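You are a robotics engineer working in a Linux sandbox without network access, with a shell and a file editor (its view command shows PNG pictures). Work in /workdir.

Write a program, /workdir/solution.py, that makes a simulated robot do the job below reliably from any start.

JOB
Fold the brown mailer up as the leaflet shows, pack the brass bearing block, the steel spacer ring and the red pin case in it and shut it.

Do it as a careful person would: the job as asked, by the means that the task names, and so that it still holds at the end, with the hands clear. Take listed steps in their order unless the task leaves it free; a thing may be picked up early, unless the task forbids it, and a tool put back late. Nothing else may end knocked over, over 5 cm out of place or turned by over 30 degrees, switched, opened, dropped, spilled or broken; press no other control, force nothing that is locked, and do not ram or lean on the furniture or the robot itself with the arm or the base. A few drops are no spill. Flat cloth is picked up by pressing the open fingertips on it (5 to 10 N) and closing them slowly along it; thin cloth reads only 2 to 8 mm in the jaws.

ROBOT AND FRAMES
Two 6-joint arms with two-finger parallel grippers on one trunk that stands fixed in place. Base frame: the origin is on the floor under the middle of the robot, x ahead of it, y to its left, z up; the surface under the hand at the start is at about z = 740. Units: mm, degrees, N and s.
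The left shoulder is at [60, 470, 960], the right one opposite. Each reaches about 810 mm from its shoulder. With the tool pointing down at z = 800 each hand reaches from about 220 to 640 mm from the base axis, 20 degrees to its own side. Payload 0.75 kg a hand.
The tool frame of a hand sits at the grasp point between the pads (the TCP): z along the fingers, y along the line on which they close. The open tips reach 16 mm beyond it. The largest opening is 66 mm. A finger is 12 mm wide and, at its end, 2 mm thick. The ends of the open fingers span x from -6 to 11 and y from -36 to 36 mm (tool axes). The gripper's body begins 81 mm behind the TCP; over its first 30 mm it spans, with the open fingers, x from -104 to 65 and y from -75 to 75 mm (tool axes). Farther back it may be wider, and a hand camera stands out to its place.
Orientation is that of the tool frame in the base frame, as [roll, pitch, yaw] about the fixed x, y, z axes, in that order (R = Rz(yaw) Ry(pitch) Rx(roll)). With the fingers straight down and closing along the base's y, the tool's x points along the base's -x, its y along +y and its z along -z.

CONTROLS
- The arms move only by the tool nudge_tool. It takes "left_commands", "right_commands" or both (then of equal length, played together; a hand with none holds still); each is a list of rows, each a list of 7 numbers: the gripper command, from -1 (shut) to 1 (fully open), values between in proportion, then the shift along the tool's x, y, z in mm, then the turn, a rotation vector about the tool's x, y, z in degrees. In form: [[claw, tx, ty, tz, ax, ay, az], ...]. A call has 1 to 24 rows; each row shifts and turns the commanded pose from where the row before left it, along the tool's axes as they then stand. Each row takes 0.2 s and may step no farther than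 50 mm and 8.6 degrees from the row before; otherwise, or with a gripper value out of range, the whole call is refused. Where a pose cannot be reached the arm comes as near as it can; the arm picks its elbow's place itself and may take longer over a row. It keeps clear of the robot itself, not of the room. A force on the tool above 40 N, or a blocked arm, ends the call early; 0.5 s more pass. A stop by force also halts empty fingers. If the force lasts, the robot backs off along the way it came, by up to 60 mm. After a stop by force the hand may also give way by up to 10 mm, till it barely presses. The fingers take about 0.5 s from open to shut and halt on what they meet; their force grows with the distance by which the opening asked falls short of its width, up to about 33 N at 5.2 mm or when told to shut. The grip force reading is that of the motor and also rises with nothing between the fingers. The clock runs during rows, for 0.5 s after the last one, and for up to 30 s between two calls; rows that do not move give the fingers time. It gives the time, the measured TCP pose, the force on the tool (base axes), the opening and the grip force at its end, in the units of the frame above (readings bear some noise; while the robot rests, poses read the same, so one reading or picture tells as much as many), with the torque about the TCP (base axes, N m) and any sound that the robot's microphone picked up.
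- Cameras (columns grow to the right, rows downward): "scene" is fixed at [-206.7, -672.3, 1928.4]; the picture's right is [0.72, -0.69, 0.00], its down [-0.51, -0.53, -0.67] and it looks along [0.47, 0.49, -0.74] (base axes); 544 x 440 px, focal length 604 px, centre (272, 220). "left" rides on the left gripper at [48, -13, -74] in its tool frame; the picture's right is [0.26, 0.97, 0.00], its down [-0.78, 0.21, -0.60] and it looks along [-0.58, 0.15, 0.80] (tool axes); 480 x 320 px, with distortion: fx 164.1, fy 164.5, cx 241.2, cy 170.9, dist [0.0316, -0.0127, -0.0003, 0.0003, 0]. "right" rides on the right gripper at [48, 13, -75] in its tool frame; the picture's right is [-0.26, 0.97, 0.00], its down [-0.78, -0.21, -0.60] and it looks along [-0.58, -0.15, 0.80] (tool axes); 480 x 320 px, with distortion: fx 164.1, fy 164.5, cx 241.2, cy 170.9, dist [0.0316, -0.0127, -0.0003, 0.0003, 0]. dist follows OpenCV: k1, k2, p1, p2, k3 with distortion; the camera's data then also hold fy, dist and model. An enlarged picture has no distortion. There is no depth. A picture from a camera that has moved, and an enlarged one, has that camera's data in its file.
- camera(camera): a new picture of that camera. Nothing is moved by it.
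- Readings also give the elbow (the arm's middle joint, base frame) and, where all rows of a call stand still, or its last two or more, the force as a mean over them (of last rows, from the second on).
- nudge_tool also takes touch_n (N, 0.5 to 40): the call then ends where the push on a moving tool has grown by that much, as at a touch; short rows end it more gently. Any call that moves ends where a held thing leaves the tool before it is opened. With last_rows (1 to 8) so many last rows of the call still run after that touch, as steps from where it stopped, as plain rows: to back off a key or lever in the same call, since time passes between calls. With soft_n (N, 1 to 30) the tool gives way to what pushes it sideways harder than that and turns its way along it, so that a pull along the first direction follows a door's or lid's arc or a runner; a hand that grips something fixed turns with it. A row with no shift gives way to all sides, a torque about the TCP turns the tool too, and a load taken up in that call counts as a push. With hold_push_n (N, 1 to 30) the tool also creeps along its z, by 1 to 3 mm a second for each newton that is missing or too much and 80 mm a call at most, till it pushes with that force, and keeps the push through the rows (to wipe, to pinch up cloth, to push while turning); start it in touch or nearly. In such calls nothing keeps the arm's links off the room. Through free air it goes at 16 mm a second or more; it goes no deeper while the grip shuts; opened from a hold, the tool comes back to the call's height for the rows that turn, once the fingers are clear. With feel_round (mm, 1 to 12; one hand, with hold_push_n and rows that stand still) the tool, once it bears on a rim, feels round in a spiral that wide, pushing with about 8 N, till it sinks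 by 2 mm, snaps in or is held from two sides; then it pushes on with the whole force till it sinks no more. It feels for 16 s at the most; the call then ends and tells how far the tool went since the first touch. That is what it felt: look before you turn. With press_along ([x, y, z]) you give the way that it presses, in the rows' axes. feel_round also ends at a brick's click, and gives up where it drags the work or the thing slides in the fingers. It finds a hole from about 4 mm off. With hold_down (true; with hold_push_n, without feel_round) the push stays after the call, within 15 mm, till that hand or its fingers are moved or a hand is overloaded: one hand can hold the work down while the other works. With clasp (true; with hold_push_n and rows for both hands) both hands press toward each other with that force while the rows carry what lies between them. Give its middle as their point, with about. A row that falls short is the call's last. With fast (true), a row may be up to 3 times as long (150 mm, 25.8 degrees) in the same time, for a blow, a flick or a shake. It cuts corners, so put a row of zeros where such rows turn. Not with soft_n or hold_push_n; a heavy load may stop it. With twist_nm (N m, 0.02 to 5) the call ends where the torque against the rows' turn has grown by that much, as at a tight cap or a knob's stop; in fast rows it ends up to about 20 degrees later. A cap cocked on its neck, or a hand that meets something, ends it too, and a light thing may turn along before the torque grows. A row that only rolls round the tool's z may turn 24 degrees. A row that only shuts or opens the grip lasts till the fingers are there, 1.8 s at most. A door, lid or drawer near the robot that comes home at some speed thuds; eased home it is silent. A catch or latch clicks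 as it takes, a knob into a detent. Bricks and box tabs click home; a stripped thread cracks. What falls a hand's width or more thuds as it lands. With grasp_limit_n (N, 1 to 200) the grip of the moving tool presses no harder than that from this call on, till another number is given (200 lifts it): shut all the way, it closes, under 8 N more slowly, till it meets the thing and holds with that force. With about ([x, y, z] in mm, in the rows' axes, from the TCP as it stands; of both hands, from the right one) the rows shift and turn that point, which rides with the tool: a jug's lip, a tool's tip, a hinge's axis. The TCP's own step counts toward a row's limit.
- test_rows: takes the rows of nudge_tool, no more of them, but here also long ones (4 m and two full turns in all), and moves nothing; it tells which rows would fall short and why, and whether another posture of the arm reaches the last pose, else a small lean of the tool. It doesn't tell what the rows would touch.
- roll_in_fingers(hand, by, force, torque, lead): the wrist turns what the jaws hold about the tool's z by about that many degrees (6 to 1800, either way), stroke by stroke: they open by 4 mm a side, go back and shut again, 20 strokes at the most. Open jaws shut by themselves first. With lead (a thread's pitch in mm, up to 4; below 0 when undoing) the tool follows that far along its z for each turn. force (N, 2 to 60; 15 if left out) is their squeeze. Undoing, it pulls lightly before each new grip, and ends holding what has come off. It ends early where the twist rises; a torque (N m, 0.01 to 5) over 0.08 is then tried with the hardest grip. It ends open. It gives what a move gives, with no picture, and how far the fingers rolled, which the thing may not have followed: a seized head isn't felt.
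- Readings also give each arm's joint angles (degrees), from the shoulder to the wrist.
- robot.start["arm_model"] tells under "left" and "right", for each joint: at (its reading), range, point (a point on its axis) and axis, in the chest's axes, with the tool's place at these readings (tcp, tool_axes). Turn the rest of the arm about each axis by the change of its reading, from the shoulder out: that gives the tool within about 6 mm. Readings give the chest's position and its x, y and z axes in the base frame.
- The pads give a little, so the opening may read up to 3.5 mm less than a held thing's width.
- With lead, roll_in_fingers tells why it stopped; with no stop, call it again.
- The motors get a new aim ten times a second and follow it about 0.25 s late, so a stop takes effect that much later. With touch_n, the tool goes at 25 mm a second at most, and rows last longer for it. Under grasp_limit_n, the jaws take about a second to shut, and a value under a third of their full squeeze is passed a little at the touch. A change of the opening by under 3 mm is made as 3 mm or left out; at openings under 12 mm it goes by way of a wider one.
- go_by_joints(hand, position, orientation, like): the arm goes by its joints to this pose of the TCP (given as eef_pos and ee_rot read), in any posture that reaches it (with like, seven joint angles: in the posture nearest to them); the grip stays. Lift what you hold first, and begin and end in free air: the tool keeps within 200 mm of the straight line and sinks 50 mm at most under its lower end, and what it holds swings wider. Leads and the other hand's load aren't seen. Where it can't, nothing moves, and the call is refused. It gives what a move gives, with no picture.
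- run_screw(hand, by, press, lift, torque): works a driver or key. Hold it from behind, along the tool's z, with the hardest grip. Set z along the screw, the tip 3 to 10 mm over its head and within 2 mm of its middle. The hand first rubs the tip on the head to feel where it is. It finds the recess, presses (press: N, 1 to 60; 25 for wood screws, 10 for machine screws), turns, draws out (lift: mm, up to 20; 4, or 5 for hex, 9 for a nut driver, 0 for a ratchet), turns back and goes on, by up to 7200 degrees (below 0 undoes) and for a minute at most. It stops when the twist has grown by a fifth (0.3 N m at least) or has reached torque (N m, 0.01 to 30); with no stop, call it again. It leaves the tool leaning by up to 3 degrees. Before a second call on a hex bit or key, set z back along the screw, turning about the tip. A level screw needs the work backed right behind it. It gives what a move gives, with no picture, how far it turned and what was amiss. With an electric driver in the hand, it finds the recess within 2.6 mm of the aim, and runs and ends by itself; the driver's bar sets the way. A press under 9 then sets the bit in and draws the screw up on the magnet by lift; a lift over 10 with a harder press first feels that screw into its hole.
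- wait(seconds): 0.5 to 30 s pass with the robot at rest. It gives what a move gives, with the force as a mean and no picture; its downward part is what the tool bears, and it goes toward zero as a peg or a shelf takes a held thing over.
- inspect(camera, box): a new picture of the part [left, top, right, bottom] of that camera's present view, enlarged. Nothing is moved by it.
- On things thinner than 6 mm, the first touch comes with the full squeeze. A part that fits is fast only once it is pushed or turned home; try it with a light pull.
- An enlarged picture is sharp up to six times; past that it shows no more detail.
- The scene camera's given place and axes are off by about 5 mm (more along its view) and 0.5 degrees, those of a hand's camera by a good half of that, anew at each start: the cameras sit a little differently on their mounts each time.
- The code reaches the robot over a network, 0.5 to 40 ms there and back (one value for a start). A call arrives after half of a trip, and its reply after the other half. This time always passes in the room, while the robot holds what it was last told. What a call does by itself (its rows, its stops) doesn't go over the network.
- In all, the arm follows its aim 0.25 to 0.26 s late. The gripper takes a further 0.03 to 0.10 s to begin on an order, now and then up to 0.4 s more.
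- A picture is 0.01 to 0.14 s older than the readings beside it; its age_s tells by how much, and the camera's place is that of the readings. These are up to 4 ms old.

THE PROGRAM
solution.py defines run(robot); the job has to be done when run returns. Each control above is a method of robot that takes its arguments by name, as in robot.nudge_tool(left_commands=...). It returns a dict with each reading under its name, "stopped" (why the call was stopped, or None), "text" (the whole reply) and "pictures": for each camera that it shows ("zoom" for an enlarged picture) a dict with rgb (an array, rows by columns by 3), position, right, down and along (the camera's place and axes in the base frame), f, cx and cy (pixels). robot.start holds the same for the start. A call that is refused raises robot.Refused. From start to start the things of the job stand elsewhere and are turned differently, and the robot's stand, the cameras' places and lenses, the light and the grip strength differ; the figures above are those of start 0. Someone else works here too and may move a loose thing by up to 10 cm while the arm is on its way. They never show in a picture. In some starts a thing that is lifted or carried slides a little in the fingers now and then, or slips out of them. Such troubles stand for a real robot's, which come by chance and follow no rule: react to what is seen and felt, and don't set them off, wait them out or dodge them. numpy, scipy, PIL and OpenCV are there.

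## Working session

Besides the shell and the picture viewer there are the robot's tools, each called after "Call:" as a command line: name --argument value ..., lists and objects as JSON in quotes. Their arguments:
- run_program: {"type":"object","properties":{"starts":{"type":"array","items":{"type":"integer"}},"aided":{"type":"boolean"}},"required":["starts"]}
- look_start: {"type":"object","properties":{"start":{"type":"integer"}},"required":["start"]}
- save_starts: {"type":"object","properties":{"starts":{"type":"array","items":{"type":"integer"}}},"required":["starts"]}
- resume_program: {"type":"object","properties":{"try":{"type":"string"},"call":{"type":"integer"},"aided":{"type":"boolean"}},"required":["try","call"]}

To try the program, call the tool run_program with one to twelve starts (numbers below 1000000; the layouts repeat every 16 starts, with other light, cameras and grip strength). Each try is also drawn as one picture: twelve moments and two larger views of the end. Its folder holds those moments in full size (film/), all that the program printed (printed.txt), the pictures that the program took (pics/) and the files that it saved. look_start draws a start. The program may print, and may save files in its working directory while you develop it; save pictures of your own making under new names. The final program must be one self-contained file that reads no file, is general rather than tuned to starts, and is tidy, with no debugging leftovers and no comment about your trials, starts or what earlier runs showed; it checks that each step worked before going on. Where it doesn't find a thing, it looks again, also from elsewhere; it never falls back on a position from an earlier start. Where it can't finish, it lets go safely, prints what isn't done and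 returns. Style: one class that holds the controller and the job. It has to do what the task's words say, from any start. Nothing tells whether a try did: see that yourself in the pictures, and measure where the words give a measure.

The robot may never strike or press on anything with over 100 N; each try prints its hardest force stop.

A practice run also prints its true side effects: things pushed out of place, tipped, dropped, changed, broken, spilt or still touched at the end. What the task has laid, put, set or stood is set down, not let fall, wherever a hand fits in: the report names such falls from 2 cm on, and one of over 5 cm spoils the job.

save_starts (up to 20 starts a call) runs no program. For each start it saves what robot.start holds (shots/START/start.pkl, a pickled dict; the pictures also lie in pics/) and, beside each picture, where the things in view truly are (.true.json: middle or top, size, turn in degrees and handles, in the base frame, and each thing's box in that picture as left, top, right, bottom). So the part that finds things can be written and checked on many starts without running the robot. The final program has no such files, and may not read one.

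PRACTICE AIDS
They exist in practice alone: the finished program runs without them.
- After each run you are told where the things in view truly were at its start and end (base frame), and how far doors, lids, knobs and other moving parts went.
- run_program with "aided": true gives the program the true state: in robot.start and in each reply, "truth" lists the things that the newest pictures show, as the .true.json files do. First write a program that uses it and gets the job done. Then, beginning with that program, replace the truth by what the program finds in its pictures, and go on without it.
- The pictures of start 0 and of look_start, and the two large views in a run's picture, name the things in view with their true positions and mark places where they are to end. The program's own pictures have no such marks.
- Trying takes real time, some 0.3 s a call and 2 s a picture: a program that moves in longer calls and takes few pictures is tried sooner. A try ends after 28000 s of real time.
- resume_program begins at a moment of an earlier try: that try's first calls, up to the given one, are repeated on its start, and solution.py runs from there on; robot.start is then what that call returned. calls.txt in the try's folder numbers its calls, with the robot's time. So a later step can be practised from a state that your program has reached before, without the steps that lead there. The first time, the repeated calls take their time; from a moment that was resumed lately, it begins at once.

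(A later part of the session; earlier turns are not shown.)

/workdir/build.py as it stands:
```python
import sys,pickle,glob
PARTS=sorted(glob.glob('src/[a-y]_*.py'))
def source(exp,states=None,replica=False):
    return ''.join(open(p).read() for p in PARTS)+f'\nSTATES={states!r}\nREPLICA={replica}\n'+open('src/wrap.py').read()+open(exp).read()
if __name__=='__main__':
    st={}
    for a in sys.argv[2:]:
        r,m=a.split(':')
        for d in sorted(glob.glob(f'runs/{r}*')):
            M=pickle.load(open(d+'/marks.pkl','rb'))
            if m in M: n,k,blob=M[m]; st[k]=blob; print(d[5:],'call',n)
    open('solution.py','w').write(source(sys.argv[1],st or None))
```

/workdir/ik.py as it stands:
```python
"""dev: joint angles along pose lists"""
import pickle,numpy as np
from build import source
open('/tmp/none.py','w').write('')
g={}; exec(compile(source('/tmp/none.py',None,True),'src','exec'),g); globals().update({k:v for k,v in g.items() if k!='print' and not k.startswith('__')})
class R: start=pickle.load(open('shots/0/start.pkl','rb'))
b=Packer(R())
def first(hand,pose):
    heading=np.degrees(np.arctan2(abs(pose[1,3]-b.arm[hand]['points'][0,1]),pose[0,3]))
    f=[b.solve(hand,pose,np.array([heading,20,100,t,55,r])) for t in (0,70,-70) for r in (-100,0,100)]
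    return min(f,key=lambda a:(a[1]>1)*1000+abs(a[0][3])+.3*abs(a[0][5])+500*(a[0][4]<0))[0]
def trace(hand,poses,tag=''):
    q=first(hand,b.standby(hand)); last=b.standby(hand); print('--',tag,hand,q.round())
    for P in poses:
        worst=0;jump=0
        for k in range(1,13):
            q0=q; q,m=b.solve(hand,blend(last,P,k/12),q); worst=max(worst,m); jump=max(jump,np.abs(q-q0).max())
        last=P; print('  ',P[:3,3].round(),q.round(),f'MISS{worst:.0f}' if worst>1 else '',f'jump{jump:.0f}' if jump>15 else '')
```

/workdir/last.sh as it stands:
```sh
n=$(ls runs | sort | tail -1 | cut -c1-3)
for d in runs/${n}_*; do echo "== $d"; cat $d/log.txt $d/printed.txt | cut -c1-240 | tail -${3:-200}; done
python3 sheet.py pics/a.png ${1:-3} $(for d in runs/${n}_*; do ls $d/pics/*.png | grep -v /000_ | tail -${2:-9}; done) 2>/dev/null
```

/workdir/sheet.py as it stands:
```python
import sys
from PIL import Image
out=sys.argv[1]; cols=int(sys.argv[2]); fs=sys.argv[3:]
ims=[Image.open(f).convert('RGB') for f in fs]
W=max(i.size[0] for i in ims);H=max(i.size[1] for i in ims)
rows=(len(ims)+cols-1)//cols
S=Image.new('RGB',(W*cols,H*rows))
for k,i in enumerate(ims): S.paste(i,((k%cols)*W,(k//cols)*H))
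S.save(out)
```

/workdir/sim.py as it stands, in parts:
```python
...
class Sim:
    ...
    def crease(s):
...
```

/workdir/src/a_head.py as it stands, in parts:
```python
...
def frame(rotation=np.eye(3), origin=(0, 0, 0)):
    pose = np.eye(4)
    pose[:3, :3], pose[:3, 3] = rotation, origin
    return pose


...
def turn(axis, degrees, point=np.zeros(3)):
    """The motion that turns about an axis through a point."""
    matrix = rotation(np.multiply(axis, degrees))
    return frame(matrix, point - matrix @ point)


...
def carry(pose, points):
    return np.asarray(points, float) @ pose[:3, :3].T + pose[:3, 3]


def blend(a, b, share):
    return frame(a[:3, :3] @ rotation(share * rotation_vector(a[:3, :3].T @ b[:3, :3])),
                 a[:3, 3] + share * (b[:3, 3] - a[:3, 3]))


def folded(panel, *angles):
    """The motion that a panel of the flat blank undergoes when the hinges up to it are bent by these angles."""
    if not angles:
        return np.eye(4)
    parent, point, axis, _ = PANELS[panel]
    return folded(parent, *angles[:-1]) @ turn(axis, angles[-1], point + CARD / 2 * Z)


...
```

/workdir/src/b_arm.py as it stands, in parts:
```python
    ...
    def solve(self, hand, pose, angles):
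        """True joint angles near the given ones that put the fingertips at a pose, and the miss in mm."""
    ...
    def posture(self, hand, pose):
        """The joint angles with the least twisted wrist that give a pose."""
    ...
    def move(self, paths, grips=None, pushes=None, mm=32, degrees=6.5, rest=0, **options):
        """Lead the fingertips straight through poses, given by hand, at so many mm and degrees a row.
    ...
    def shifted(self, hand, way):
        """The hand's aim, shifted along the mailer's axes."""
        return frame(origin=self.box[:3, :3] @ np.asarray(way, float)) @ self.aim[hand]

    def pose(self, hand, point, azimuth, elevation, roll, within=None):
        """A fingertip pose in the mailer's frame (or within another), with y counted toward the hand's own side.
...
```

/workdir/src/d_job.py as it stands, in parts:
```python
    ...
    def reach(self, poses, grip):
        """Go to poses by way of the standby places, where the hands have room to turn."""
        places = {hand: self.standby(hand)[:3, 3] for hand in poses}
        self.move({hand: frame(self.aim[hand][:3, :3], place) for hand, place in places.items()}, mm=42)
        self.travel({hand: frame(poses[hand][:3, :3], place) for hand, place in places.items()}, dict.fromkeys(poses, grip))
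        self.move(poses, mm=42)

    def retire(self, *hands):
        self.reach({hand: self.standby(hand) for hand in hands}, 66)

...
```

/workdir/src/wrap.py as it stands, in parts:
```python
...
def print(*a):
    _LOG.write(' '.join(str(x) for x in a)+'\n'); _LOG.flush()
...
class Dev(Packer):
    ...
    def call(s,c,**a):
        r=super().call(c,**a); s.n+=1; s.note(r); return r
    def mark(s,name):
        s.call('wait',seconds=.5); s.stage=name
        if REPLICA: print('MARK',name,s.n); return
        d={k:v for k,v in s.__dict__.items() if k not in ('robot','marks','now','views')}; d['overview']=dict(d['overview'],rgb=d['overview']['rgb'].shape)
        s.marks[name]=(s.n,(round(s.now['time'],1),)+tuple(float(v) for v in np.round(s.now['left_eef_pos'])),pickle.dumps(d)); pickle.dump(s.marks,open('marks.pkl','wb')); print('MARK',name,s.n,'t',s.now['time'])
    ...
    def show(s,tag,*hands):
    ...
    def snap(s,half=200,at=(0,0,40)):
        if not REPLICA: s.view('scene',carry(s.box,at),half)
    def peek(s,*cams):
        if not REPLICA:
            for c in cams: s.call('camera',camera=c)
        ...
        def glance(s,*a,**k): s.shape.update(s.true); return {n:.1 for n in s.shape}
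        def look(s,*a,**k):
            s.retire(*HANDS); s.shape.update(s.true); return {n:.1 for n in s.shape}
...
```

```bash
cd /workdir; bash last.sh 3 6
```

```text
== runs/044_start0
367 fit x 443(+4~0) y -3(+2~0) yaw 1(-0~0) F 91(+2~0) B 89(-0~0) lid 1(+1~1)
367 all       box(-4,-2,0) F89 B89 lfe90 lbe90 lw8 lO90 lT93 lI86 rfe90 rbe90 rO90 rT91 rI88
   item steel spacer ring [220.1 451.    8. ] [658.0, 450.0, 748.0] 159.0 0
   item brass bearing block [  94.1 -386.7    8. ] [541.0, -389.0, 748.0] 105.0 0
   item red pin case [204.9 239.2   9. ] [645.0, 238.0, 749.0] -63.0 0
   item steel spacer ring [220.1 451.    8. ] [658.0, 450.0, 748.0] 159.0 0
375 down      l[221 450  4] e[0.6 -1.4 -1. ] f[1 0 3] g66 q[-1 56 60 12 53 132] box(-4,-2,0) 
377 lifted    l[218 452 24] e[-1.8 1.1 -3.4] f[12 -1 -7] g49 q[-1 54 60 11 56 133] box(-4,-2,0) 
384 over      l[-23  6 103] e[-0.6 -0.7 2. ] f[2 -3 -7] g49 q[58 48 55 -17 69 -115] box(-4,-2,0) 
386 set       l[-21  8  6] e[1.2 0.6 -1.3] f[-2 1 4] g49 q[58 56 59 -19 58 -111] box(-6,-2,0) 
388 out       l[-21  6 108] e[0.8 -1.3 2.6] f[1 -3 -5] g59 q[58 48 55 -16 70 -115] box(-7,-2,0) 
   item steel spacer ring [-26.7   7.6  11. ] [416.0, 4.0, 751.0] -158.0 0
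   item red pin case [204.9 239.2   9. ] [645.0, 238.0, 749.0] -63.0 0
399 down      l[208 238  9] e[3.2 -1.  4. ] f[-5 3 2] g66 q[19 64 41 10 63 133] box(-7,-2,0) 
401 lifted    l[208 238 33] e[3.1 -1.5 6.4] f[20 -6 -5] g17 q[19 62 42 10 65 133] box(-7,-2,0) 
406 over      l[7 54 102] e[1.8 0.3 0.6] f[-5 5 0] g17 q[53 42 66 -17 63 -119] box(-7,-2,0) 
408 set       l[8 55 11] e[3. 1.4 4.5] f[-3 2 7] g17 q[53 50 70 -19 51 -115] box(-7,-2,0) 
410 out       l[7 53 108] e[2.1 -1.  3.4] f[0 -1 -5] g27 q[53 42 65 -16 64 -120] box(-7,-2,0) 
   item red pin case [-0.1 56.4 12. ] [442.0, 53.0, 752.0] 1.0 0
   item brass bearing block [  94.1 -386.7    8. ] [541.0, -389.0, 748.0] 105.0 0
421 down      r[94 -387  5] e[0.4 -0. -0.3] f[0 1 2] g66 q[1 44 82 21 60 67] box(-7,-2,0) 
423 lifted    r[91 -387  23] e[-2.8 -0.7 -3.8] f[6 1 -8] g34 q[1 42 82 21 62 68] box(-7,-2,0) 
430 over      r[5 -45 100] e[0. -0.5 -1. ] f[8 10 -6] g34 q[51 43 64 -11 64 -123] box(-7,-2,0) 
432 set       r[5 -44 14] e[-0.2 0.6 7.2] f[-6 -5 10] g34 q[52 50 68 -14 53 -119] box(-7,-2,0) 
434 out       r[6 -43 108] e[0.8 1.8 2.6] f[1 0 -5] g43 q[52 42 64 -11 65 -123] box(-7,-2,0) 
   item brass bearing block [  0.8 -41.7  11. ] [444.0, -45.0, 751.0] 0.0 0
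442 fit x 439(+3~0) y -3(+2~0) yaw 1(-0~0) F 91(+2~0) B 89(-0~0) lid 1(+1~1)
443 all       box(-3,-2,0) F89 B89 lfe90 lbe90 lw8 lO90 lT93 lI86 rfe90 rbe90 rO90 rT91 rI88
   item steel spacer ring [-23.3   7.1  11. ] [416.0, 4.0, 751.0] -158.0 0
   item brass bearing block [  4.  -42.3  11. ] [444.0, -45.0, 751.0] 0.0 0
   item red pin case [ 3.4 55.7 12. ] [442.0, 53.0, 752.0] 1.0 0
MARK K 444 t 664.2
time 664.2
```

```bash
cd /workdir
cat > src/f_lid.py <<'E'

    # -------------------------------------------------------------------- lid

    def on_tuck(self, hand, angle, y=72):
        """The pose in which a hand pinches the tuck from the side, with the tuck at an angle."""
        bent = folded("tuck", self.shape["back"], self.shape["lid"], angle)
        return self.pose(hand, (308, y, CARD / 2), 90, 0, -90, self.box @ bent)

    def bend_tuck(self, hand):
        """Crease the tuck, no farther than square: what is left of its spring will keep the lid shut."""
        self.reach({hand: self.on_tuck(hand, self.shape["tuck"], 180)}, 40)
        self.move({hand: self.on_tuck(hand, self.shape["tuck"])}, mm=24)
        self.move({}, {hand: 0}, rest=3, grasp_limit_n=200)
        self.peek('scene'); self.show('pinch', hand)
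        self.move({hand: [self.on_tuck(hand, angle) for angle in np.linspace(self.shape["tuck"], 108, 6)]}, rest=5)
        self.peek('scene'); self.show('bent', hand)
        self.move({hand: [self.on_tuck(hand, angle) for angle in (90, 70, 52)]})
        self.move({}, {hand: 40}, rest=1)
        self.move({hand: self.on_tuck(hand, 52, 180)})
        self.shape["tuck"] = 50
        self.peek('scene'); self.show('left', hand)

    def on_wing(self, hand, angle, along, radius, opening, lid):
        """The pose with one open finger behind a wing, at an angle, and the other behind the lid."""
        point = carry(turn(X, angle, 97.3 * Y), (139.8 + along, 97.3 + radius, -2)) - (opening / 2 + 1) * Z
        return self.pose(hand, point, 80, 0, -90, self.box @ folded("lid", self.shape["back"], lid))

    def fold_wings(self):
        """Bend both wings past square and, holding them so, lower the lid till they are inside the side walls."""
        sweep = ((-12, 58, 50, 60), (25, 60, 50, 60), (55, 68, 48, 60), (88, 82, 45, 58), (112, 94, 44, 44))
        lid = self.shape["lid"]
        self.reach({hand: self.on_wing(hand, -20, 70, 110, 60, lid) for hand in HANDS}, 60)
        for hand in HANDS:
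            self.move({hand: [self.on_wing(hand, *step, lid) for step in sweep]}, {hand: [step[3] for step in sweep]}, mm=12)
            self.peek('scene'); self.show('wing', hand)
        self.snap()
        for last in (25, 50):
            self.move({hand: [self.on_wing(hand, *sweep[-1], angle) for angle in np.linspace(last - 25, last, 4)[1:]] for hand in HANDS}, mm=10)
            self.peek('scene'); self.show('down', *HANDS)
        self.snap()
        self.call("wait", seconds=4)
        self.move({hand: self.shifted(hand, (0, 90 * SIDE[hand], 20)) for hand in HANDS})
        self.shape.update({"lid": 38, "left wing": 88, "right wing": 88})

    def shut_lid(self):
        """Push the tuck under the front wall's rim with one hand, and press the lid home with the other."""
        def on_top(lid, off=1):
            return self.pose("right", carry(folded("lid", 90, lid), (228, 45, -off)), 90 - max(0, 75 - lid) / 2, 42, 0)

        def before(lid, tuck):
            share = np.clip((lid + tuck - 80) / 90, 0, 1)
            return self.pose("left", carry(folded("tuck", 90, lid, tuck), (306, 45, -3)), 90 + 40 * share, 47 - 17 * share, 0)

        lid = self.shape["lid"]
        self.reach({"right": on_top(lid, 45), "left": frame(origin=40 * Z) @ before(min(lid, 46), 15)}, 0)
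        self.move({"right": [on_top(lid, 8), on_top(46)]}, mm=12)
        self.peek('scene'); self.show('46', 'right')
        for steps in ((25, 45, 65, 80), (95, 108, 116)):
            self.move({"left": [before(46, tuck) for tuck in steps]}, mm=9)
            self.peek('scene'); self.show('tuck', *HANDS)
        self.snap()
        steps = ((53, 115), (60, 114), (67, 112))
        self.move({"left": [before(*step) for step in steps], "right": [on_top(lid) for lid, _ in steps]}, mm=6)
        self.peek('scene'); self.show('67', *HANDS)
        self.move({"left": self.shifted("left", (-40, 40, 25))})
        self.move({"right": [on_top(lid) for lid in (75, 83, 90)]}, mm=8)
        self.peek('scene'); self.show('90', 'right')
        self.move({"right": on_top(91)}, pushes={"right": -5 * Z})
        self.peek('scene'); self.show('press', 'right')
        self.call("wait", seconds=12)
        self.move({"right": [on_top(90), on_top(90, 50)]})
        self.shape.update(lid=88, tuck=92)
E
cat > t.py <<'E'
from ik import *
b.shape.update(x=440,y=-5,yaw=1,back=90)
def rec(f,*a):
    P={h:[] for h in HANDS}
    def mv(paths,*a,**k):
        for h,p in paths.items(): P[h]+=list(np.reshape(p,(-1,4,4))); b.aim[h]=P[h][-1]
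    b.move=mv; b.reach=mv; b.show=b.peek=b.snap=b.call=lambda *a,**k:0
    f(*a)
    for h in HANDS:
        if P[h]: print(h,'start',b.posture(h,P[h][0]).round()); trace(h,P[h],f.__name__)
rec(b.bend_tuck,'left'); rec(b.fold_wings); rec(b.shut_lid)
E
python3 t.py | awk 'NR%2==1 || /MISS|jump|--|start/'
```

```text
left start [10. 34. 96. 97. 82. 49.]
-- bend_tuck left [ 13.  12. 100.  33.  65. -91.]
   [503. 176. 983.] [  10.   32.   98.   97.   80. -175.] MISS408 jump28
   [505.  68. 983.] [  23.   38.   88.  105.   71. -175.] MISS409 
   [505.  68. 983.] [  23.   38.   88.  105.   71. -175.] MISS402 
   [491.  68. 980.] [  24.   36.   92.  106.   71. -175.] MISS475 
   [478.  68. 972.] [ 24.  37.  93. 107.  71.   4.] MISS536 jump181
   [466.  67. 946.] [ 25.  38.  96. 109.  72. -44.]  
   [466.  67. 944.] [ 25.  39.  96. 109.  72. -48.]  
   [474.  68. 968.] [ 24.  37.  94. 107.  71.  -6.]  
left start [ 7. 52. 74. 86. 78. 55.]
-- fold_wings left [ 13.  12. 100.  33.  65. -91.]
   [575. 197. 885.] [   7.   50.   77.   86.   77. -175.] MISS394 jump27
   [549. 143. 873.] [  13.   50.   81.   92.   73. -175.] MISS407 
   [517. 140. 875.] [  15.   45.   91.   94.   72. -175.] MISS422 
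   [499. 123. 883.] [  17.   43.   95.   97.   70. -175.] MISS427 
   [491.  97. 897.] [  21.   41.   95.   99.   68. -175.] MISS426 
   [488.  79. 909.] [  23.   40.   94.  100.   66. -175.] MISS421 
   [475.  78. 905.] [  24.   38.   99.  103.   65. -175.] MISS453 
   [462.  78. 900.] [  25.   37.  103.  107.   64. -175.] MISS490 
   [450.  78. 893.] [  26.   36.  107.  111.   64. -175.] MISS528 
   [439.  78. 884.] [ 27.  38. 108. 114.  65.  -2.] MISS538 jump181
   [430.  78. 874.] [ 28.  39. 111. 118.  66. -15.]  
   [420. 167. 882.] [ 15.  34. 121. 109.  74. -27.]  
right start [ 6. 54. 69. 84. 80. 57.]
-- fold_wings right [ 12.  12. 100.  33.  65. -92.]
   [ 554. -149.  873.] [12. 53. 76. 89. 75. 53.]  
   [ 503. -130.  883.] [16. 45. 91. 93. 73. 45.]  
   [491. -87. 909.] [21. 42. 90. 96. 68. 49.]  
   [465. -87. 900.] [ 23.  39. 100. 103.  66.  24.]  
   [442. -88. 884.] [ 25.  38. 107. 110.  67.  -1.]  
   [425. -88. 862.] [ 26.  41. 111. 117.  69. -26.]  
left start [ 40.  19.  87.  41.  51. -69.]
-- shut_lid left [ 13.  12. 100.  33.  65. -91.]
   [399.  39. 982.] [ 40.  19.  87.  41.  51. -69.]  
   [376.  39. 908.] [ 43.  20. 103.  56.  34. -82.]  
   [380.  39. 886.] [  47.   19.  113.   96.   17. -110.]  
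   [393.  39. 873.] [  50.   22.  117.  162.   16. -166.]  
   [397.  39. 870.] [  52.   23.  117.  175.   18. -175.] MISS4 
   [391.  39. 857.] [  54.   24.  119.  175.   22. -175.] MISS25 
   [386.  39. 843.] [  55.   26.  120.  175.   26. -175.] MISS35 
   [382.  39. 828.] [  55.   28.  120.  175.   28. -175.] MISS38 
   [341.  78. 853.] [  58.   18.  133.  175.   30. -175.] MISS48 
right start [ 29.  47.  55.  49.  75. -92.]
-- shut_lid right [ 12.  12. 100.  33.  65. -92.]
   [490. -49. 913.] [ 29.  47.  55.  49.  75. -92.]  
   [446. -50. 878.] [  32.   39.   77.   54.   61. -100.]  
   [432. -50. 861.] [  34.   36.   87.   60.   51. -102.]  
   [423. -50. 840.] [  36.   34.   95.   68.   41. -105.]  
   [419. -50. 817.] [  36.   36.   96.   71.   40. -110.]  
   [419. -50. 817.] [  36.   36.   96.   71.   40. -110.]  
```

```bash
cd /workdir; cat > t1.py <<'E'
from ik import *
b.shape.update(x=440,y=-5,yaw=1,back=90)
for az,el in ((100,30),(108,30),(108,40),(112,45),(120,55),(140,60),(105,15)):
    print(az,el,[b.posture('left',b.pose('left',(-55,70,z),az,el,0)).round().astype(int).tolist() for z in (125,89)])
E
python3 t1.py
```

```text
100 30 [[38, 24, 117, 109, 37, -137], [38, 30, 117, 116, 39, -145]]
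108 30 [[41, 22, 121, 125, 32, -145], [41, 28, 121, 132, 35, -154]]
108 40 [[43, 20, 115, 96, 21, -115], [43, 26, 116, 110, 23, -130]]
112 45 [[45, 19, 113, 74, 16, -89], [45, 24, 114, 95, 15, -111]]
120 55 [[49, 20, 107, 17, 20, -24], [49, 24, 108, 24, 14, -31]]
140 60 [[55, 22, 102, -16, 29, 28], [55, 25, 103, -20, 23, 32]]
105 15 [[38, 30, 123, 135, 54, -161], [38, 36, 122, 138, 58, -165]]
```

```bash
cd /workdir; python3 - <<'E'
s=open('src/f_lid.py').read()
s=s.replace("(306, 45, -3)), 90 + 40 * share, 47 - 17 * share, 0)","(306, 70, -3 - 2 * share)), 90 + 16 * share, 44 - 12 * share, 0)")
open('src/f_lid.py','w').write(s)
E
cat > dev/x4.py <<'E'
def experiment(b):
    b.peek('scene'); b.VERB=1
    if b.stage<'L':
        b.bend_tuck('left'); b.retire('left'); b.glance(*HANDS,lid=5,tuck=10); b.mark('L')
    if b.stage<'M':
        b.fold_wings(); b.look(lid=12,tuck=8); b.show('all'); b.mark('M')
    b.shut_lid(); b.look(lid=8); b.show('all'); b.snap(130); b.call('wait',seconds=10); b.peek('scene'); b.show('all'); b.mark('N')
E
python3 build.py dev/x4.py 044:K
```

```text
044_start0 call 444
```

Call:
resume_program --try "044_start0" --call 444 --aided true

```text
start 0: the program ran to its end; ended at 774 s after 74 calls; force stops 0; side effects: none; picture: runs/045_start0/film.png
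truly, at the start (base frame, mm): brown mailer middle [324.0, 143.0, 741.0], turned -124.0 degrees; brass bearing block middle [541.0, -389.0, 748.0], turned 105.0 degrees; brown mailer inside top [327.0, 141.0, 743.0], turned -124.0 degrees; steel spacer ring middle [658.0, 450.0, 748.0], turned 159.0 degrees; red pin case middle [645.0, 238.0, 749.0], turned -63.0 degrees; brown mailer right back ear middle [331.0, -26.0, 741.0], turned to 0.0 degrees (shut 90.0, open 0.0); brown mailer right lid wing middle [423.0, -76.0, 741.0], turned to 0.0 degrees (shut 90.0, open 0.0); brown mailer right outer wall middle [242.0, 23.0, 741.0], turned to -0.0 degrees (shut 90.0, open 0.0); brown mailer back wall middle [409.0, 85.0, 741.0], turned to -0.0 degrees (shut 90.0, open 0.0); brown mailer right wall top middle [219.0, -9.0, 741.0], turned to 0.0 degrees (shut 90.0, open 0.0); brown mailer lid middle [492.0, 28.0, 741.0], turned to -0.0 degrees (shut 90.0, open 0.0); brown mailer right inner wall middle [197.0, -42.0, 741.0], turned to 0.0 degrees (shut 90.0, open 0.0); brown mailer left front ear middle [316.0, 312.0, 741.0], turned to -0.0 degrees (shut 90.0, open 0.0); brown mailer left outer wall middle [406.0, 263.0, 741.0], turned to 0.0 degrees (shut 90.0, open 0.0); brown mailer left wall top middle [428.0, 296.0, 741.0], turned to 0.0 degrees (shut 90.0, open 0.0); brown mailer left inner wall middle [450.0, 328.0, 741.0], turned to 0.0 degrees (shut 90.0, open 0.0)
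truly, at the end (base frame, mm): brown mailer middle [372.0, -10.0, 741.0], turned -95.0 degrees; brass bearing block middle [376.0, -51.0, 751.0], turned -5.0 degrees; steel spacer ring middle [353.0, 1.0, 751.0], turned -163.0 degrees; brown mailer right lid wing middle [375.0, -135.0, 855.0], turned to -10.4 degrees (shut 90.0, open 0.0); brown mailer left lid wing middle [396.0, 113.0, 854.0], turned to -8.8 degrees (shut 90.0, open 0.0); brown mailer right wall top middle [363.0, -115.0, 814.0], turned to 94.9 degrees (shut 90.0, open 0.0); brown mailer left wall top middle [381.0, 95.0, 814.0], turned to 94.9 degrees (shut 90.0, open 0.0); brown mailer right outer wall middle [363.0, -118.0, 778.0], turned to 89.7 degrees (shut 90.0, open 0.0); brown mailer left outer wall middle [382.0, 98.0, 778.0], turned to 89.7 degrees (shut 90.0, open 0.0); brown mailer right inner wall middle [364.0, -111.0, 778.0], turned to 84.6 degrees (shut 90.0, open 0.0); brown mailer right front ear middle [327.0, -112.0, 776.0], turned to 89.6 degrees (shut 90.0, open 0.0); brown mailer lid middle [383.0, -11.0, 850.0], turned to 55.5 degrees (shut 90.0, open 0.0); brown mailer tuck flap middle [297.0, -3.0, 880.0], turned to 43.3 degrees (shut 90.0, open 0.0); brown mailer back wall middle [438.0, -16.0, 778.0], turned to 91.0 degrees (shut 90.0, open 0.0); brown mailer front wall middle [306.0, -4.0, 778.0], turned to 90.4 degrees (shut 90.0, open 0.0)
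truly, parts that move: brown mailer right back ear turns from 90 (shut) to 0 (open) degrees: 0 at the start, 0 to 0 on the way, 0 at the end; brown mailer right lid wing turns from 90 (shut) to 0 (open) degrees: 0 at the start, -22.8 to 10.8 on the way, -10.4 at the end; brown mailer right outer wall turns from 90 (shut) to 0 (open) degrees: -0 at the start, -0 to 89.7 on the way, 89.7 at the end; brown mailer back wall turns from 90 (shut) to 0 (open) degrees: -0 at the start, -0 to 91.2 on the way, 91 at the end; brown mailer right wall top turns from 90 (shut) to 0 (open) degrees: 0 at the start, 0 to 95.6 on the way, 94.9 at the end; brown mailer lid turns from 90 (shut) to 0 (open) degrees: -0 at the start, -0 to 87.1 on the way, 55.5 at the end; brown mailer right inner wall turns from 90 (shut) to 0 (open) degrees: 0 at the start, 0 to 88.3 on the way, 84.6 at the end; brown mailer left front ear turns from 90 (shut) to 0 (open) degrees: -0 at the start, -0 to -0 on the way, -0 at the end
```

```bash
cd /workdir; bash last.sh 3 1; d=$(ls -d runs/* | tail -1); python3 sheet.py pics/a.png 3 $(ls $d/pics/*zoom*.png | tail -9)
```

```text
== runs/045_start0
452 pinch     l[69 71 243] e[0.6 -1.4 0.3] f[-9 3 1] g2 box(-3,-2,0) 
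455 bent      l[27 70 191] e[-4.2 -1.7 -0.4] f[-8 5 5] g2 box(1,-1,-1) lid4 tk103 lw4
459 left      l[34 180 230] e[-3. -0.1 1.8] f[5 -2 -5] g40 box(1,-1,-1) lid1 tk50 lw8
465 fit x 444(+4~0) y -2(+2~0) yaw -0(-0~0) lid 3(+2~0) tk 49(-1~1)
MARK L 466 t 694.0
472 wing      l[53 86 170] e[5.3 3.3 1.6] f[1 2 -6] g44 box(-20,-16,7) B91 lid5 lw17
474 wing      r[51 -86 169] e[3.7 -2.9 0.8] f[1 -2 -7] g44 box(-51,-2,-2) lw12 rw6
477 down      l[19 85 156] e[4.3 2.6 2.2] f[8 -1 -4] g44 r[21 -85 160] e[6. -2.6 6. ] f[9 1 -4] g43 box(-52,-2,-2) lid24 lw19 rw11
479 down      l[7 93 147] e[21.  9.9 23.3] f[7 3 19] g42 r[3 -89 147] e[17.1 -6.7 23.1] f[7 -2 16] g41 box(-52,-2,-2) lid50 lw4 lT95 lI84 rw4 rT93 rI86
488 fit x 367(+3~0) y -7(+1~0) yaw -1(+0~0) lid 36(+3~0) tk 46(-3~2)
488 all       box(-3,-1,-0) F89 B91 lid32 tk50 lfe90 lbe90 lw6 lO90 lT95 lI85 rfe90 rbe90 rO90 rT95 rI85
MARK M 489 t 727.2
494 46        r[6 -45 141] e[1.2 0.1 3.4] f[10 5 -2] g0 box(-3,-1,-0) lid42 rw1
496 tuck      l[-62 70 147] e[-2.8 -0.5 -0.4] f[0 0 5] g0 r[4 -44 141] e[-1.1 0.5 2.8] f[8 5 -3] g0 box(-3,-1,-0) lid49 tk71 lw3
498 tuck      l[-51 68 131] e[-7.3 -2.3 -0.4] f[-2 0 6] g0 r[4 -44 141] e[-1.1 0.5 2.8] f[7 5 -3] g0 box(4,-3,-3) lid53 tk85 lw1
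501 67        l[-63 69 87] e[-3.4 -1.1 -1. ] f[0 -1 5] g0 r[-12 -46 114] e[2. -0.6 2.7] f[8 6 -3] g0 box(5,-3,-3) lid66 tk88 lw-9 rw-9
504 90        r[-19 -43 85] e[3. 2.3 7.7] f[0 -2 12] g0 box(5,-3,-4) lid86 tk49 lw-24 rw-22
506 press     r[-19 -42 84] e[2.6 2.5 8.4] f[0 -4 19] g0 box(5,-3,-4) tk41
514 fit x 373(+1~0) y -9(+1~0) yaw -5(-0~0) lid 41(-15~1)
514 all       box(-1,-1,0) F90 B91 lid56 tk43 lfe90 lbe90 lw-9 lO90 lT95 lI85 rfe90 rbe90 rw-10 rO90 rT95 rI85
517 all       box(-1,-1,0) F90 B91 lid56 tk43 lfe90 lbe90 lw-9 lO90 lT95 lI85 rfe90 rbe90 rw-10 rO90 rT95 rI85
MARK N 518 t 774.2
time 774.2
```

```bash
cd /workdir; grep -n -i -E "stiff|yield|fric|kb|k0|mu" sim.py | cut -c1-260 | head -30; cat rs2.py | head -40
```

```text
2:import numpy as np, mujoco, pickle, json, cv2
30:DEF=dict(k=.5,alpha=.52,y0=8,lim=138,limT=102,mu_t=.6,mu_c=.5,mu_f=.9,dens=.2,brk=.6,hid=0,fric=.008,latch=1.)
40:        fr=lambda mu,pr:f'friction="{mu} .004 .0001" priority="{pr}"'
49:                W+=f'<body name="{h}{i}" gravcomp="1"><joint name="{h}{i}" pos="{fm(Ps[i])}" axis="{fm(As[i],1)}" range="{fm(a.lim[i],1)}" frictionloss="{FR[i]}" damping="{DAMP[i]}" armature="{[.2,.4,.4,.05,.05,.01][i]}" solreffriction=".004 1" solimpfricti
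56:                W+=f'<body name="{h}_f{k}" gravcomp="1"><joint name="{h}g{k}" type="slide" axis="0 {k} 0" range="0 .033" damping="60" armature=".3"/><geom name="{h}_fing{k}" type="mesh" mesh="{h}f{k}" {ct} mass=".01" {fr(P["mu_f"],3)} condim="4" rgba=".25 .
69:                o+=f'><joint name="{n}" pos="{fm(piv+(0,))}" axis="{fm(ax,1)}" range="-1.6 {np.radians(lim)}" armature="2e-5" damping="{.012*s.L(n)}" frictionloss="{P["fric"]*s.L(n)}" solreflimit=".003 1" solimplimit=".999 .999 .001" solreffriction=".004 1"
72:            o+=f' mass="{area*1e-6*P["dens"]}" contype="1" conaffinity="15" {fr(P["mu_c"],1)} rgba=".72 .53 .33 1"/>'
78:        W+=f'<geom name="table" type="box" size=".45 .7 .05" pos=".45 0 .69" contype="8" conaffinity="7" {fr(P["mu_t"],2)} rgba=".3 .42 .6 1"/>'
82:        xml=f'<mujoco><compiler angle="radian" autolimits="true"/><option timestep=".0015" integrator="implicitfast" cone="elliptic" impratio="5"/><default><geom solref=".004 1" solimp=".99 .999 .0005" rgba=".33 .33 .36 1"/></default><asset>{A}</asset><worl
83:        s.m=m=mujoco.MjModel.from_xml_string(xml); s.d=d=mujoco.MjData(m)
98:        P=s.par; th=s.d.qpos[s.hq]; s.top=np.maximum(s.top,th)
99:        s.rest=np.maximum(s.rest,.52*th-np.radians(6.3)); s.rest+=np.maximum(.61*th-np.radians(1)-s.rest,0)*.015/3; s.rest=np.minimum(s.rest,th+np.radians(11.5))
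100:        a=np.degrees(s.top); k=P['brk']*np.interp(a,[0,35,90,180],[1,1,.6,.6])/np.radians(np.maximum(.48*a+6.3,12))*s.hl
101:        s.m.jnt_stiffness[s.hj]=k; s.m.qpos_spring[s.hq]=s.rest
109:                    i=s.H.index(c+n); s.m.jnt_stiffness[s.hj[i]]=4.; s.m.qpos_spring[s.hq[i]]=np.pi/2
119:            s.crease(); mujoco.mj_step(s.m,s.d,10)
123:                    mujoco.mj_contactForce(s.m,s.d,k,f6); key=tuple(sorted((s.gname[G[k,0]],s.gname[G[k,1]]),key=lambda n:not n.startswith(('left_','right_'))))
192:                x0,y0=np.maximum(np.floor(p[:,:2].min(0)),0).astype(int); x1,y1=np.minimum(np.ceil(p[:,:2].max(0))+1,[W,H]).astype(int)
"""dev: replica with saved stage states.  rs2.py exp.py [from-mark] [simparams] [filmparams]"""
import sys,time,warnings,pickle,os; warnings.filterwarnings('ignore')
from sim import *
from build import source
KEYS=('top','rest','latched','cmd','qc','gc','aim','gaim','off','ncall','t0')
def save(S,b,name):
    st=np.zeros(mujoco.mj_stateSize(S.m,mujoco.mjtState.mjSTATE_INTEGRATION)); mujoco.mj_getState(S.m,S.d,st,mujoco.mjtState.mjSTATE_INTEGRATION)
    os.makedirs('st',exist_ok=True)
    pickle.dump((st,{k:getattr(S,k) for k in KEYS},S.m.actuator_forcerange.copy(),{k:v for k,v in b.__dict__.items() if k not in('robot',)}),open(f'st/{name}.pkl','wb'))
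def runsim(exp,mark='',start=0,seed=0,keep=True,**par):
    g={}; exec(compile(source(exp,None,True),'src','exec'),g); S=Sim(start,seed,**par); t=time.time()
    Dev=g['Dev']; b=Dev(S); m0=Dev.mark
    if mark:
        st,k,fr,d=pickle.load(open(f'st/{mark}.pkl','rb')); mujoco.mj_setState(S.m,S.d,st,mujoco.mjtState.mjSTATE_INTEGRATION); S.__dict__.update(k); S.m.actuator_forcerange[:]=fr; b.__dict__.update(d); S.crease(); mujoco.mj_forward(S.m,S.d)
    else: b.survey()
    def mk(s,n):
        m0(s,n)
        if keep: save(S,s,n)
    Dev.mark=mk
    try: g['experiment'](b)
    except Exception:
        import traceback; print(traceback.format_exc()[-500:])
    print('sim',round(b.now['time']),'real',round(time.time()-t,1)); return S,b
if __name__=='__main__':
    a=sys.argv+['']*3
    kw=dict(at=(285,0,0),brk=.6)|eval('dict(%s)'%a[3]); fk=eval('dict(%s)'%a[4])
    S,b=runsim(a[1],a[2],**kw)
    if fk: S.film('pics/f.png',**fk)
```

View /workdir/pics/a.png

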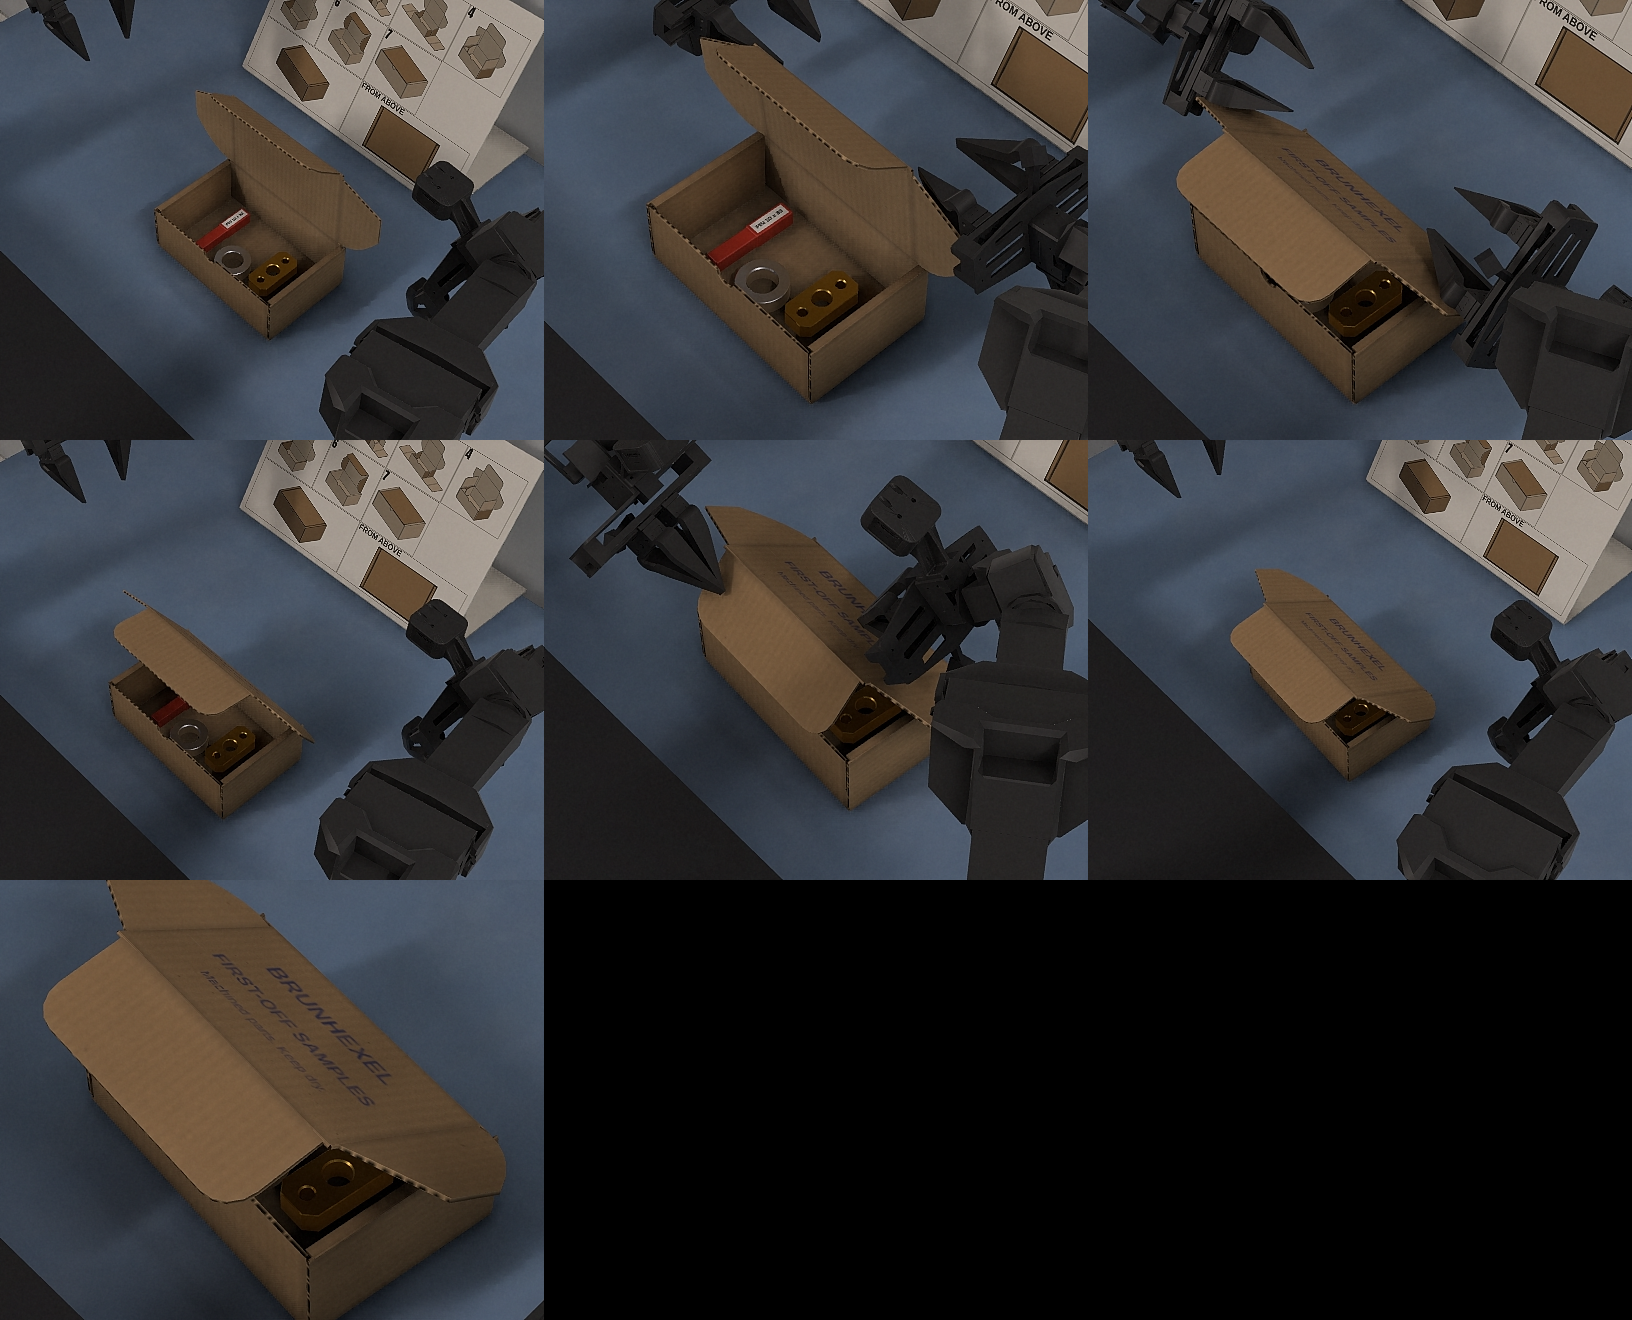

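```bash
cd /workdir
cat > t1.py <<'E'
from ik import *
b.shape.update(x=440,y=-5,yaw=1,back=90)
for beta in (35,45,55):
  for roll in (90,-90):
    P=[b.pose('left',(231,139,1.45),beta,0,roll,b.box@folded('left wing',90,0,w)) for w in (0,20,40,60,80,108)]
    q=b.posture('left',P[0]); o=[]
    for p in P: q,m=b.solve('left',p,q); o.append(q[3:].round().astype(int).tolist())
    print(beta,roll,o,q[:3].round(), 'cam',(P[0][:3,0]).round(1))
for el,p in ((75,(-30,20,180)),(64,(-25,20,130)),(43,(-40,20,105)),(60,(-60,20,60))):
  print([b.posture('left',b.pose('left',p,180,el,r)).round().astype(int).tolist() for r in (-90,90)])
E
python3 t1.py
```

```text
35 90 [[37, 59, -80], [33, 41, -60], [14, 29, -23], [-18, 30, 29], [-34, 43, 63], [-36, 69, 87]] [56. 37. 68.] cam [-0.   0.8 -0.6]
35 -90 [[37, 59, 100], [34, 41, 119], [15, 28, 156], [-18, 29, 175], [-35, 43, 175], [-37, 68, 175]] [56. 37. 70.] cam [ 0.  -0.8  0.6]
45 90 [[51, 56, -93], [55, 35, -81], [39, 15, -47], [-44, 17, 55], [-55, 38, 83], [-48, 68, 96]] [59. 37. 72.] cam [-0.   0.7 -0.7]
45 -90 [[51, 56, 86], [56, 35, 97], [42, 14, 130], [-45, 16, 175], [-56, 37, 175], [-48, 67, 175]] [59. 37. 75.] cam [ 0.  -0.7  0.7]
55 90 [[65, 57, -106], [81, 35, -107], [115, 13, -124], [175, 5, -175], [175, 2, -175], [120, -69, -74]] [62. 39. 76.] cam [-0.   0.6 -0.8]
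55 -90 [[66, 57, 73], [82, 35, 71], [119, 13, 52], [175, 19, -39], [175, 43, -35], [175, 68, -21]] [ 84.  15. 154.] cam [ 0.  -0.6  0.8]
[[57, 42, 51, -13, 80, -30], [57, 41, 53, -13, 78, 150]]
[[60, 41, 66, -26, 63, -19], [60, 40, 68, -26, 62, 161]]
[[68, 40, 81, -57, 55, 13], [68, 40, 83, -57, 54, -167]]Traceback (most recent call last):
  File "/workdir/t1.py", line 10, in <module>
    print([b.posture('left',b.pose('left',p,180,el,r)).round().astype(int).tolist() for r in (-90,90)])
           ~~~~~~~~~^^^^^^^^^^^^^^^^^^^^^^^^^^^^^^^^^^
  File "src", line 233, in posture
Trouble: the left arm does not reach [380.  14. 800.]
```

```bash
cd /workdir; python3 - <<'E'
s=open('src/f_lid.py').read()
a=s.index("    def on_wing(")
s=s[:a]+'''    def bend_wing(self, hand):
        """Crease a wing: pinch it from above and turn the hand about the crease."""
        def pinch(angle, back=0):
            bent = folded(hand + " wing", self.shape["back"], self.shape["lid"], angle)
            return self.pose(hand, (226, 144, CARD / 2), 35, 0, 90, self.box @ bent) @ frame(origin=-back * Z)

        start = self.shape[hand + " wing"]
        self.reach({hand: pinch(start, 55)}, 36)
        self.move({hand: pinch(start)}, mm=20)
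        self.move({}, {hand: 0}, rest=3, grasp_limit_n=200)
        self.peek('scene'); self.show('pinch', hand)
        self.move({hand: [pinch(angle) for angle in np.linspace(start, 110, 8)]}, degrees=5, rest=10)
        self.peek('scene'); self.show('bent', hand)
        self.move({hand: [pinch(angle) for angle in (95, 75, 56)]}, degrees=5)
        self.move({}, {hand: 30}, rest=1)
        self.move({hand: pinch(56, 60)})
        self.shape[hand + " wing"] = 55
        self.peek('scene'); self.show('left', hand)

    def enter_wings(self):
        """Push both wings past square and, holding them so, lower the lid till they are inside the side walls."""
        def poses(angle, radius, opening, lid):
            point = carry(turn(X, angle, 97.3 * Y), (232, 97.3 + radius, -2)) - (opening / 2 + 1) * Z
            return {hand: self.pose(hand, point, 80, 0, -90, self.box @ folded("lid", self.shape["back"], lid)) for hand in HANDS}

        def follow(steps, **options):
            self.move({hand: [poses(*step)[hand] for step in steps] for hand in HANDS},
                      dict.fromkeys(HANDS, [step[2] for step in steps]), **options)

        lid = self.shape["lid"]
        self.reach(poses(15, 100, 60, lid), 60)
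        follow([(angle, radius, opening, lid) for angle, radius, opening in ((25, 55, 60), (55, 46, 60), (88, 45, 58), (112, 44, 44))], mm=12)
        self.peek('scene'); self.show('wings', *HANDS)
        self.snap()
        for last in (24, 48):
            follow([(112, 44, 44, angle) for angle in np.linspace(last - 24, last, 4)[1:]], mm=10)
            self.peek('scene'); self.show('down', *HANDS)
        self.snap()
        self.call("wait", seconds=3)
        self.move({hand: self.shifted(hand, (0, 90 * SIDE[hand], 20)) for hand in HANDS})
        self.shape.update({"lid": 38, "left wing": 88, "right wing": 88})

    def shut_lid(self):
        """With one hand bearing on a side wall, let the other steer the tuck behind the front wall and press the lid home."""
        def fingers(point, finger, elevation, opening):
            pose = self.pose("left", point, 180, elevation, -90)
            return pose @ frame(origin=finger * opening / 2 * np.sign(pose[2, 1]) * Y)

        def on_tuck(lid, tuck, radius, elevation, opening):
            return fingers(carry(folded("tuck", 90, lid, tuck), (268.8 + radius, 15, -1)), 1, elevation, opening)

        def on_top(lid, off=1):
            return fingers(carry(folded("lid", 90, lid), (240, 15, -off)), -1, 62, 66)

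        def on_wall(z):
            return self.pose("right", (-42, 101, z), 90, 33, 90)

        lid = self.shape["lid"]
        self.reach({"right": frame(origin=self.box[:3, :3] @ (0, -50, 0)) @ on_wall(100), "left": frame(origin=35 * Z) @ on_tuck(lid, 25, 48, 75, 66)}, 66)
        self.move({"right": [on_wall(100), on_wall(79)]}, {"right": 0}, mm=12)
        self.move({"right": on_wall(75)}, pushes={"right": -11 * Z})
        self.peek('scene'); self.show('hold', 'right')
        for steps in ([(lid, 30, 48, 75, 66), ((lid + 44) / 2, 55, 48, 75, 66), (44, 75, 48, 73, 66)], [(45, 95, 48, 68, 66), (46, 114, 48, 64, 56)],
                      [(53, 114, 46, 57, 50), (60, 113, 43, 50, 48), (68, 111, 36, 46, 46)]):
            self.move({"left": [on_tuck(*step) for step in steps]}, {"left": [step[4] for step in steps]}, mm=7)
            self.peek('scene'); self.show('tuck', 'left')
            self.snap(150)
        self.move({"left": [on_top(lid) for lid in (68, 76, 83, 90)]}, {"left": 66}, mm=8)
        self.peek('scene'); self.show('90', 'left')
        self.move({"left": on_top(91)}, pushes={"left": -5 * Z})
        self.peek('scene'); self.show('press', 'left')
        self.call("wait", seconds=10)
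        self.move({"left": [on_top(90), on_top(90, 70)], "right": [on_wall(78), frame(origin=self.box[:3, :3] @ (0, -20, 0)) @ on_wall(110)]})
        self.shape.update(lid=88, tuck=92)
'''
open('src/f_lid.py','w').write(s)
E
cat > dev/x4.py <<'E'
def experiment(b):
    b.peek('scene'); b.VERB=1
    if b.stage<'M':
        for h in HANDS: b.bend_wing(h); b.retire(h); b.glance(*HANDS,lid=4,**{h+' wing':10})
        b.mark('M')
    if b.stage<'N':
        b.enter_wings(); b.look(lid=12,tuck=8); b.show('all'); b.mark('N')
    b.shut_lid(); b.look(lid=8); b.show('all'); b.snap(130); b.call('wait',seconds=10); b.peek('scene'); b.show('all'); b.mark('O')
E
cat > t.py <<'E'
from ik import *
b.shape.update(x=440,y=-5,yaw=1,back=90,lid=38)
def rec(f,*a):
    P={h:[] for h in HANDS}
    def mv(paths,*a,**k):
        for h,p in paths.items(): P[h]+=list(np.reshape(p,(-1,4,4))); b.aim[h]=P[h][-1]
    b.move=mv; b.reach=mv; b.show=b.peek=b.snap=b.call=lambda *a,**k:0
    f(*a)
    for h in HANDS:
        if P[h]:
            q=b.posture(h,P[h][0]); Q=[q]; worst=0
            for p0,p in zip(P[h],P[h][1:]):
                for k in range(1,5): q,m=b.solve(h,blend(p0,p,k/4),q); Q.append(q); worst=max(worst,m)
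            Q=np.array(Q); print(f.__name__,h,Q.min(0).round(),Q.max(0).round(),'miss',round(worst,1),'jump',np.abs(np.diff(Q,axis=0)).max().round())
rec(b.shut_lid); b.shape['lid']=0; rec(b.bend_wing,'right'); rec(b.enter_wings)
E
python3 t.py; python3 build.py dev/x4.py 045:L
```

```text
shut_lid left [ 57.  38.  27. -52.  54. -34.] [ 68.  48.  78. -13.  96.   8.] miss 0.0 jump 6.0
shut_lid right [ 21.  27. 111.  83.  48. -46.] [ 28.  34. 116.  89.  53. -41.] miss 0.0 jump 2.0
bend_wing right [ 21.   9.  70. -37.  26. -83.] [ 56.  36. 105.  37.  68.  87.] miss 0.0 jump 12.0
enter_wings left [  8.  33.  91.  89.  64. -24.] [ 28.  42. 121. 120.  76.  48.] miss 0.0 jump 4.0
enter_wings right [  7.  34.  88.  87.  66. -23.] [ 26.  43. 118. 116.  79.  50.] miss 0.0 jump 3.0
045_start0 call 466
```

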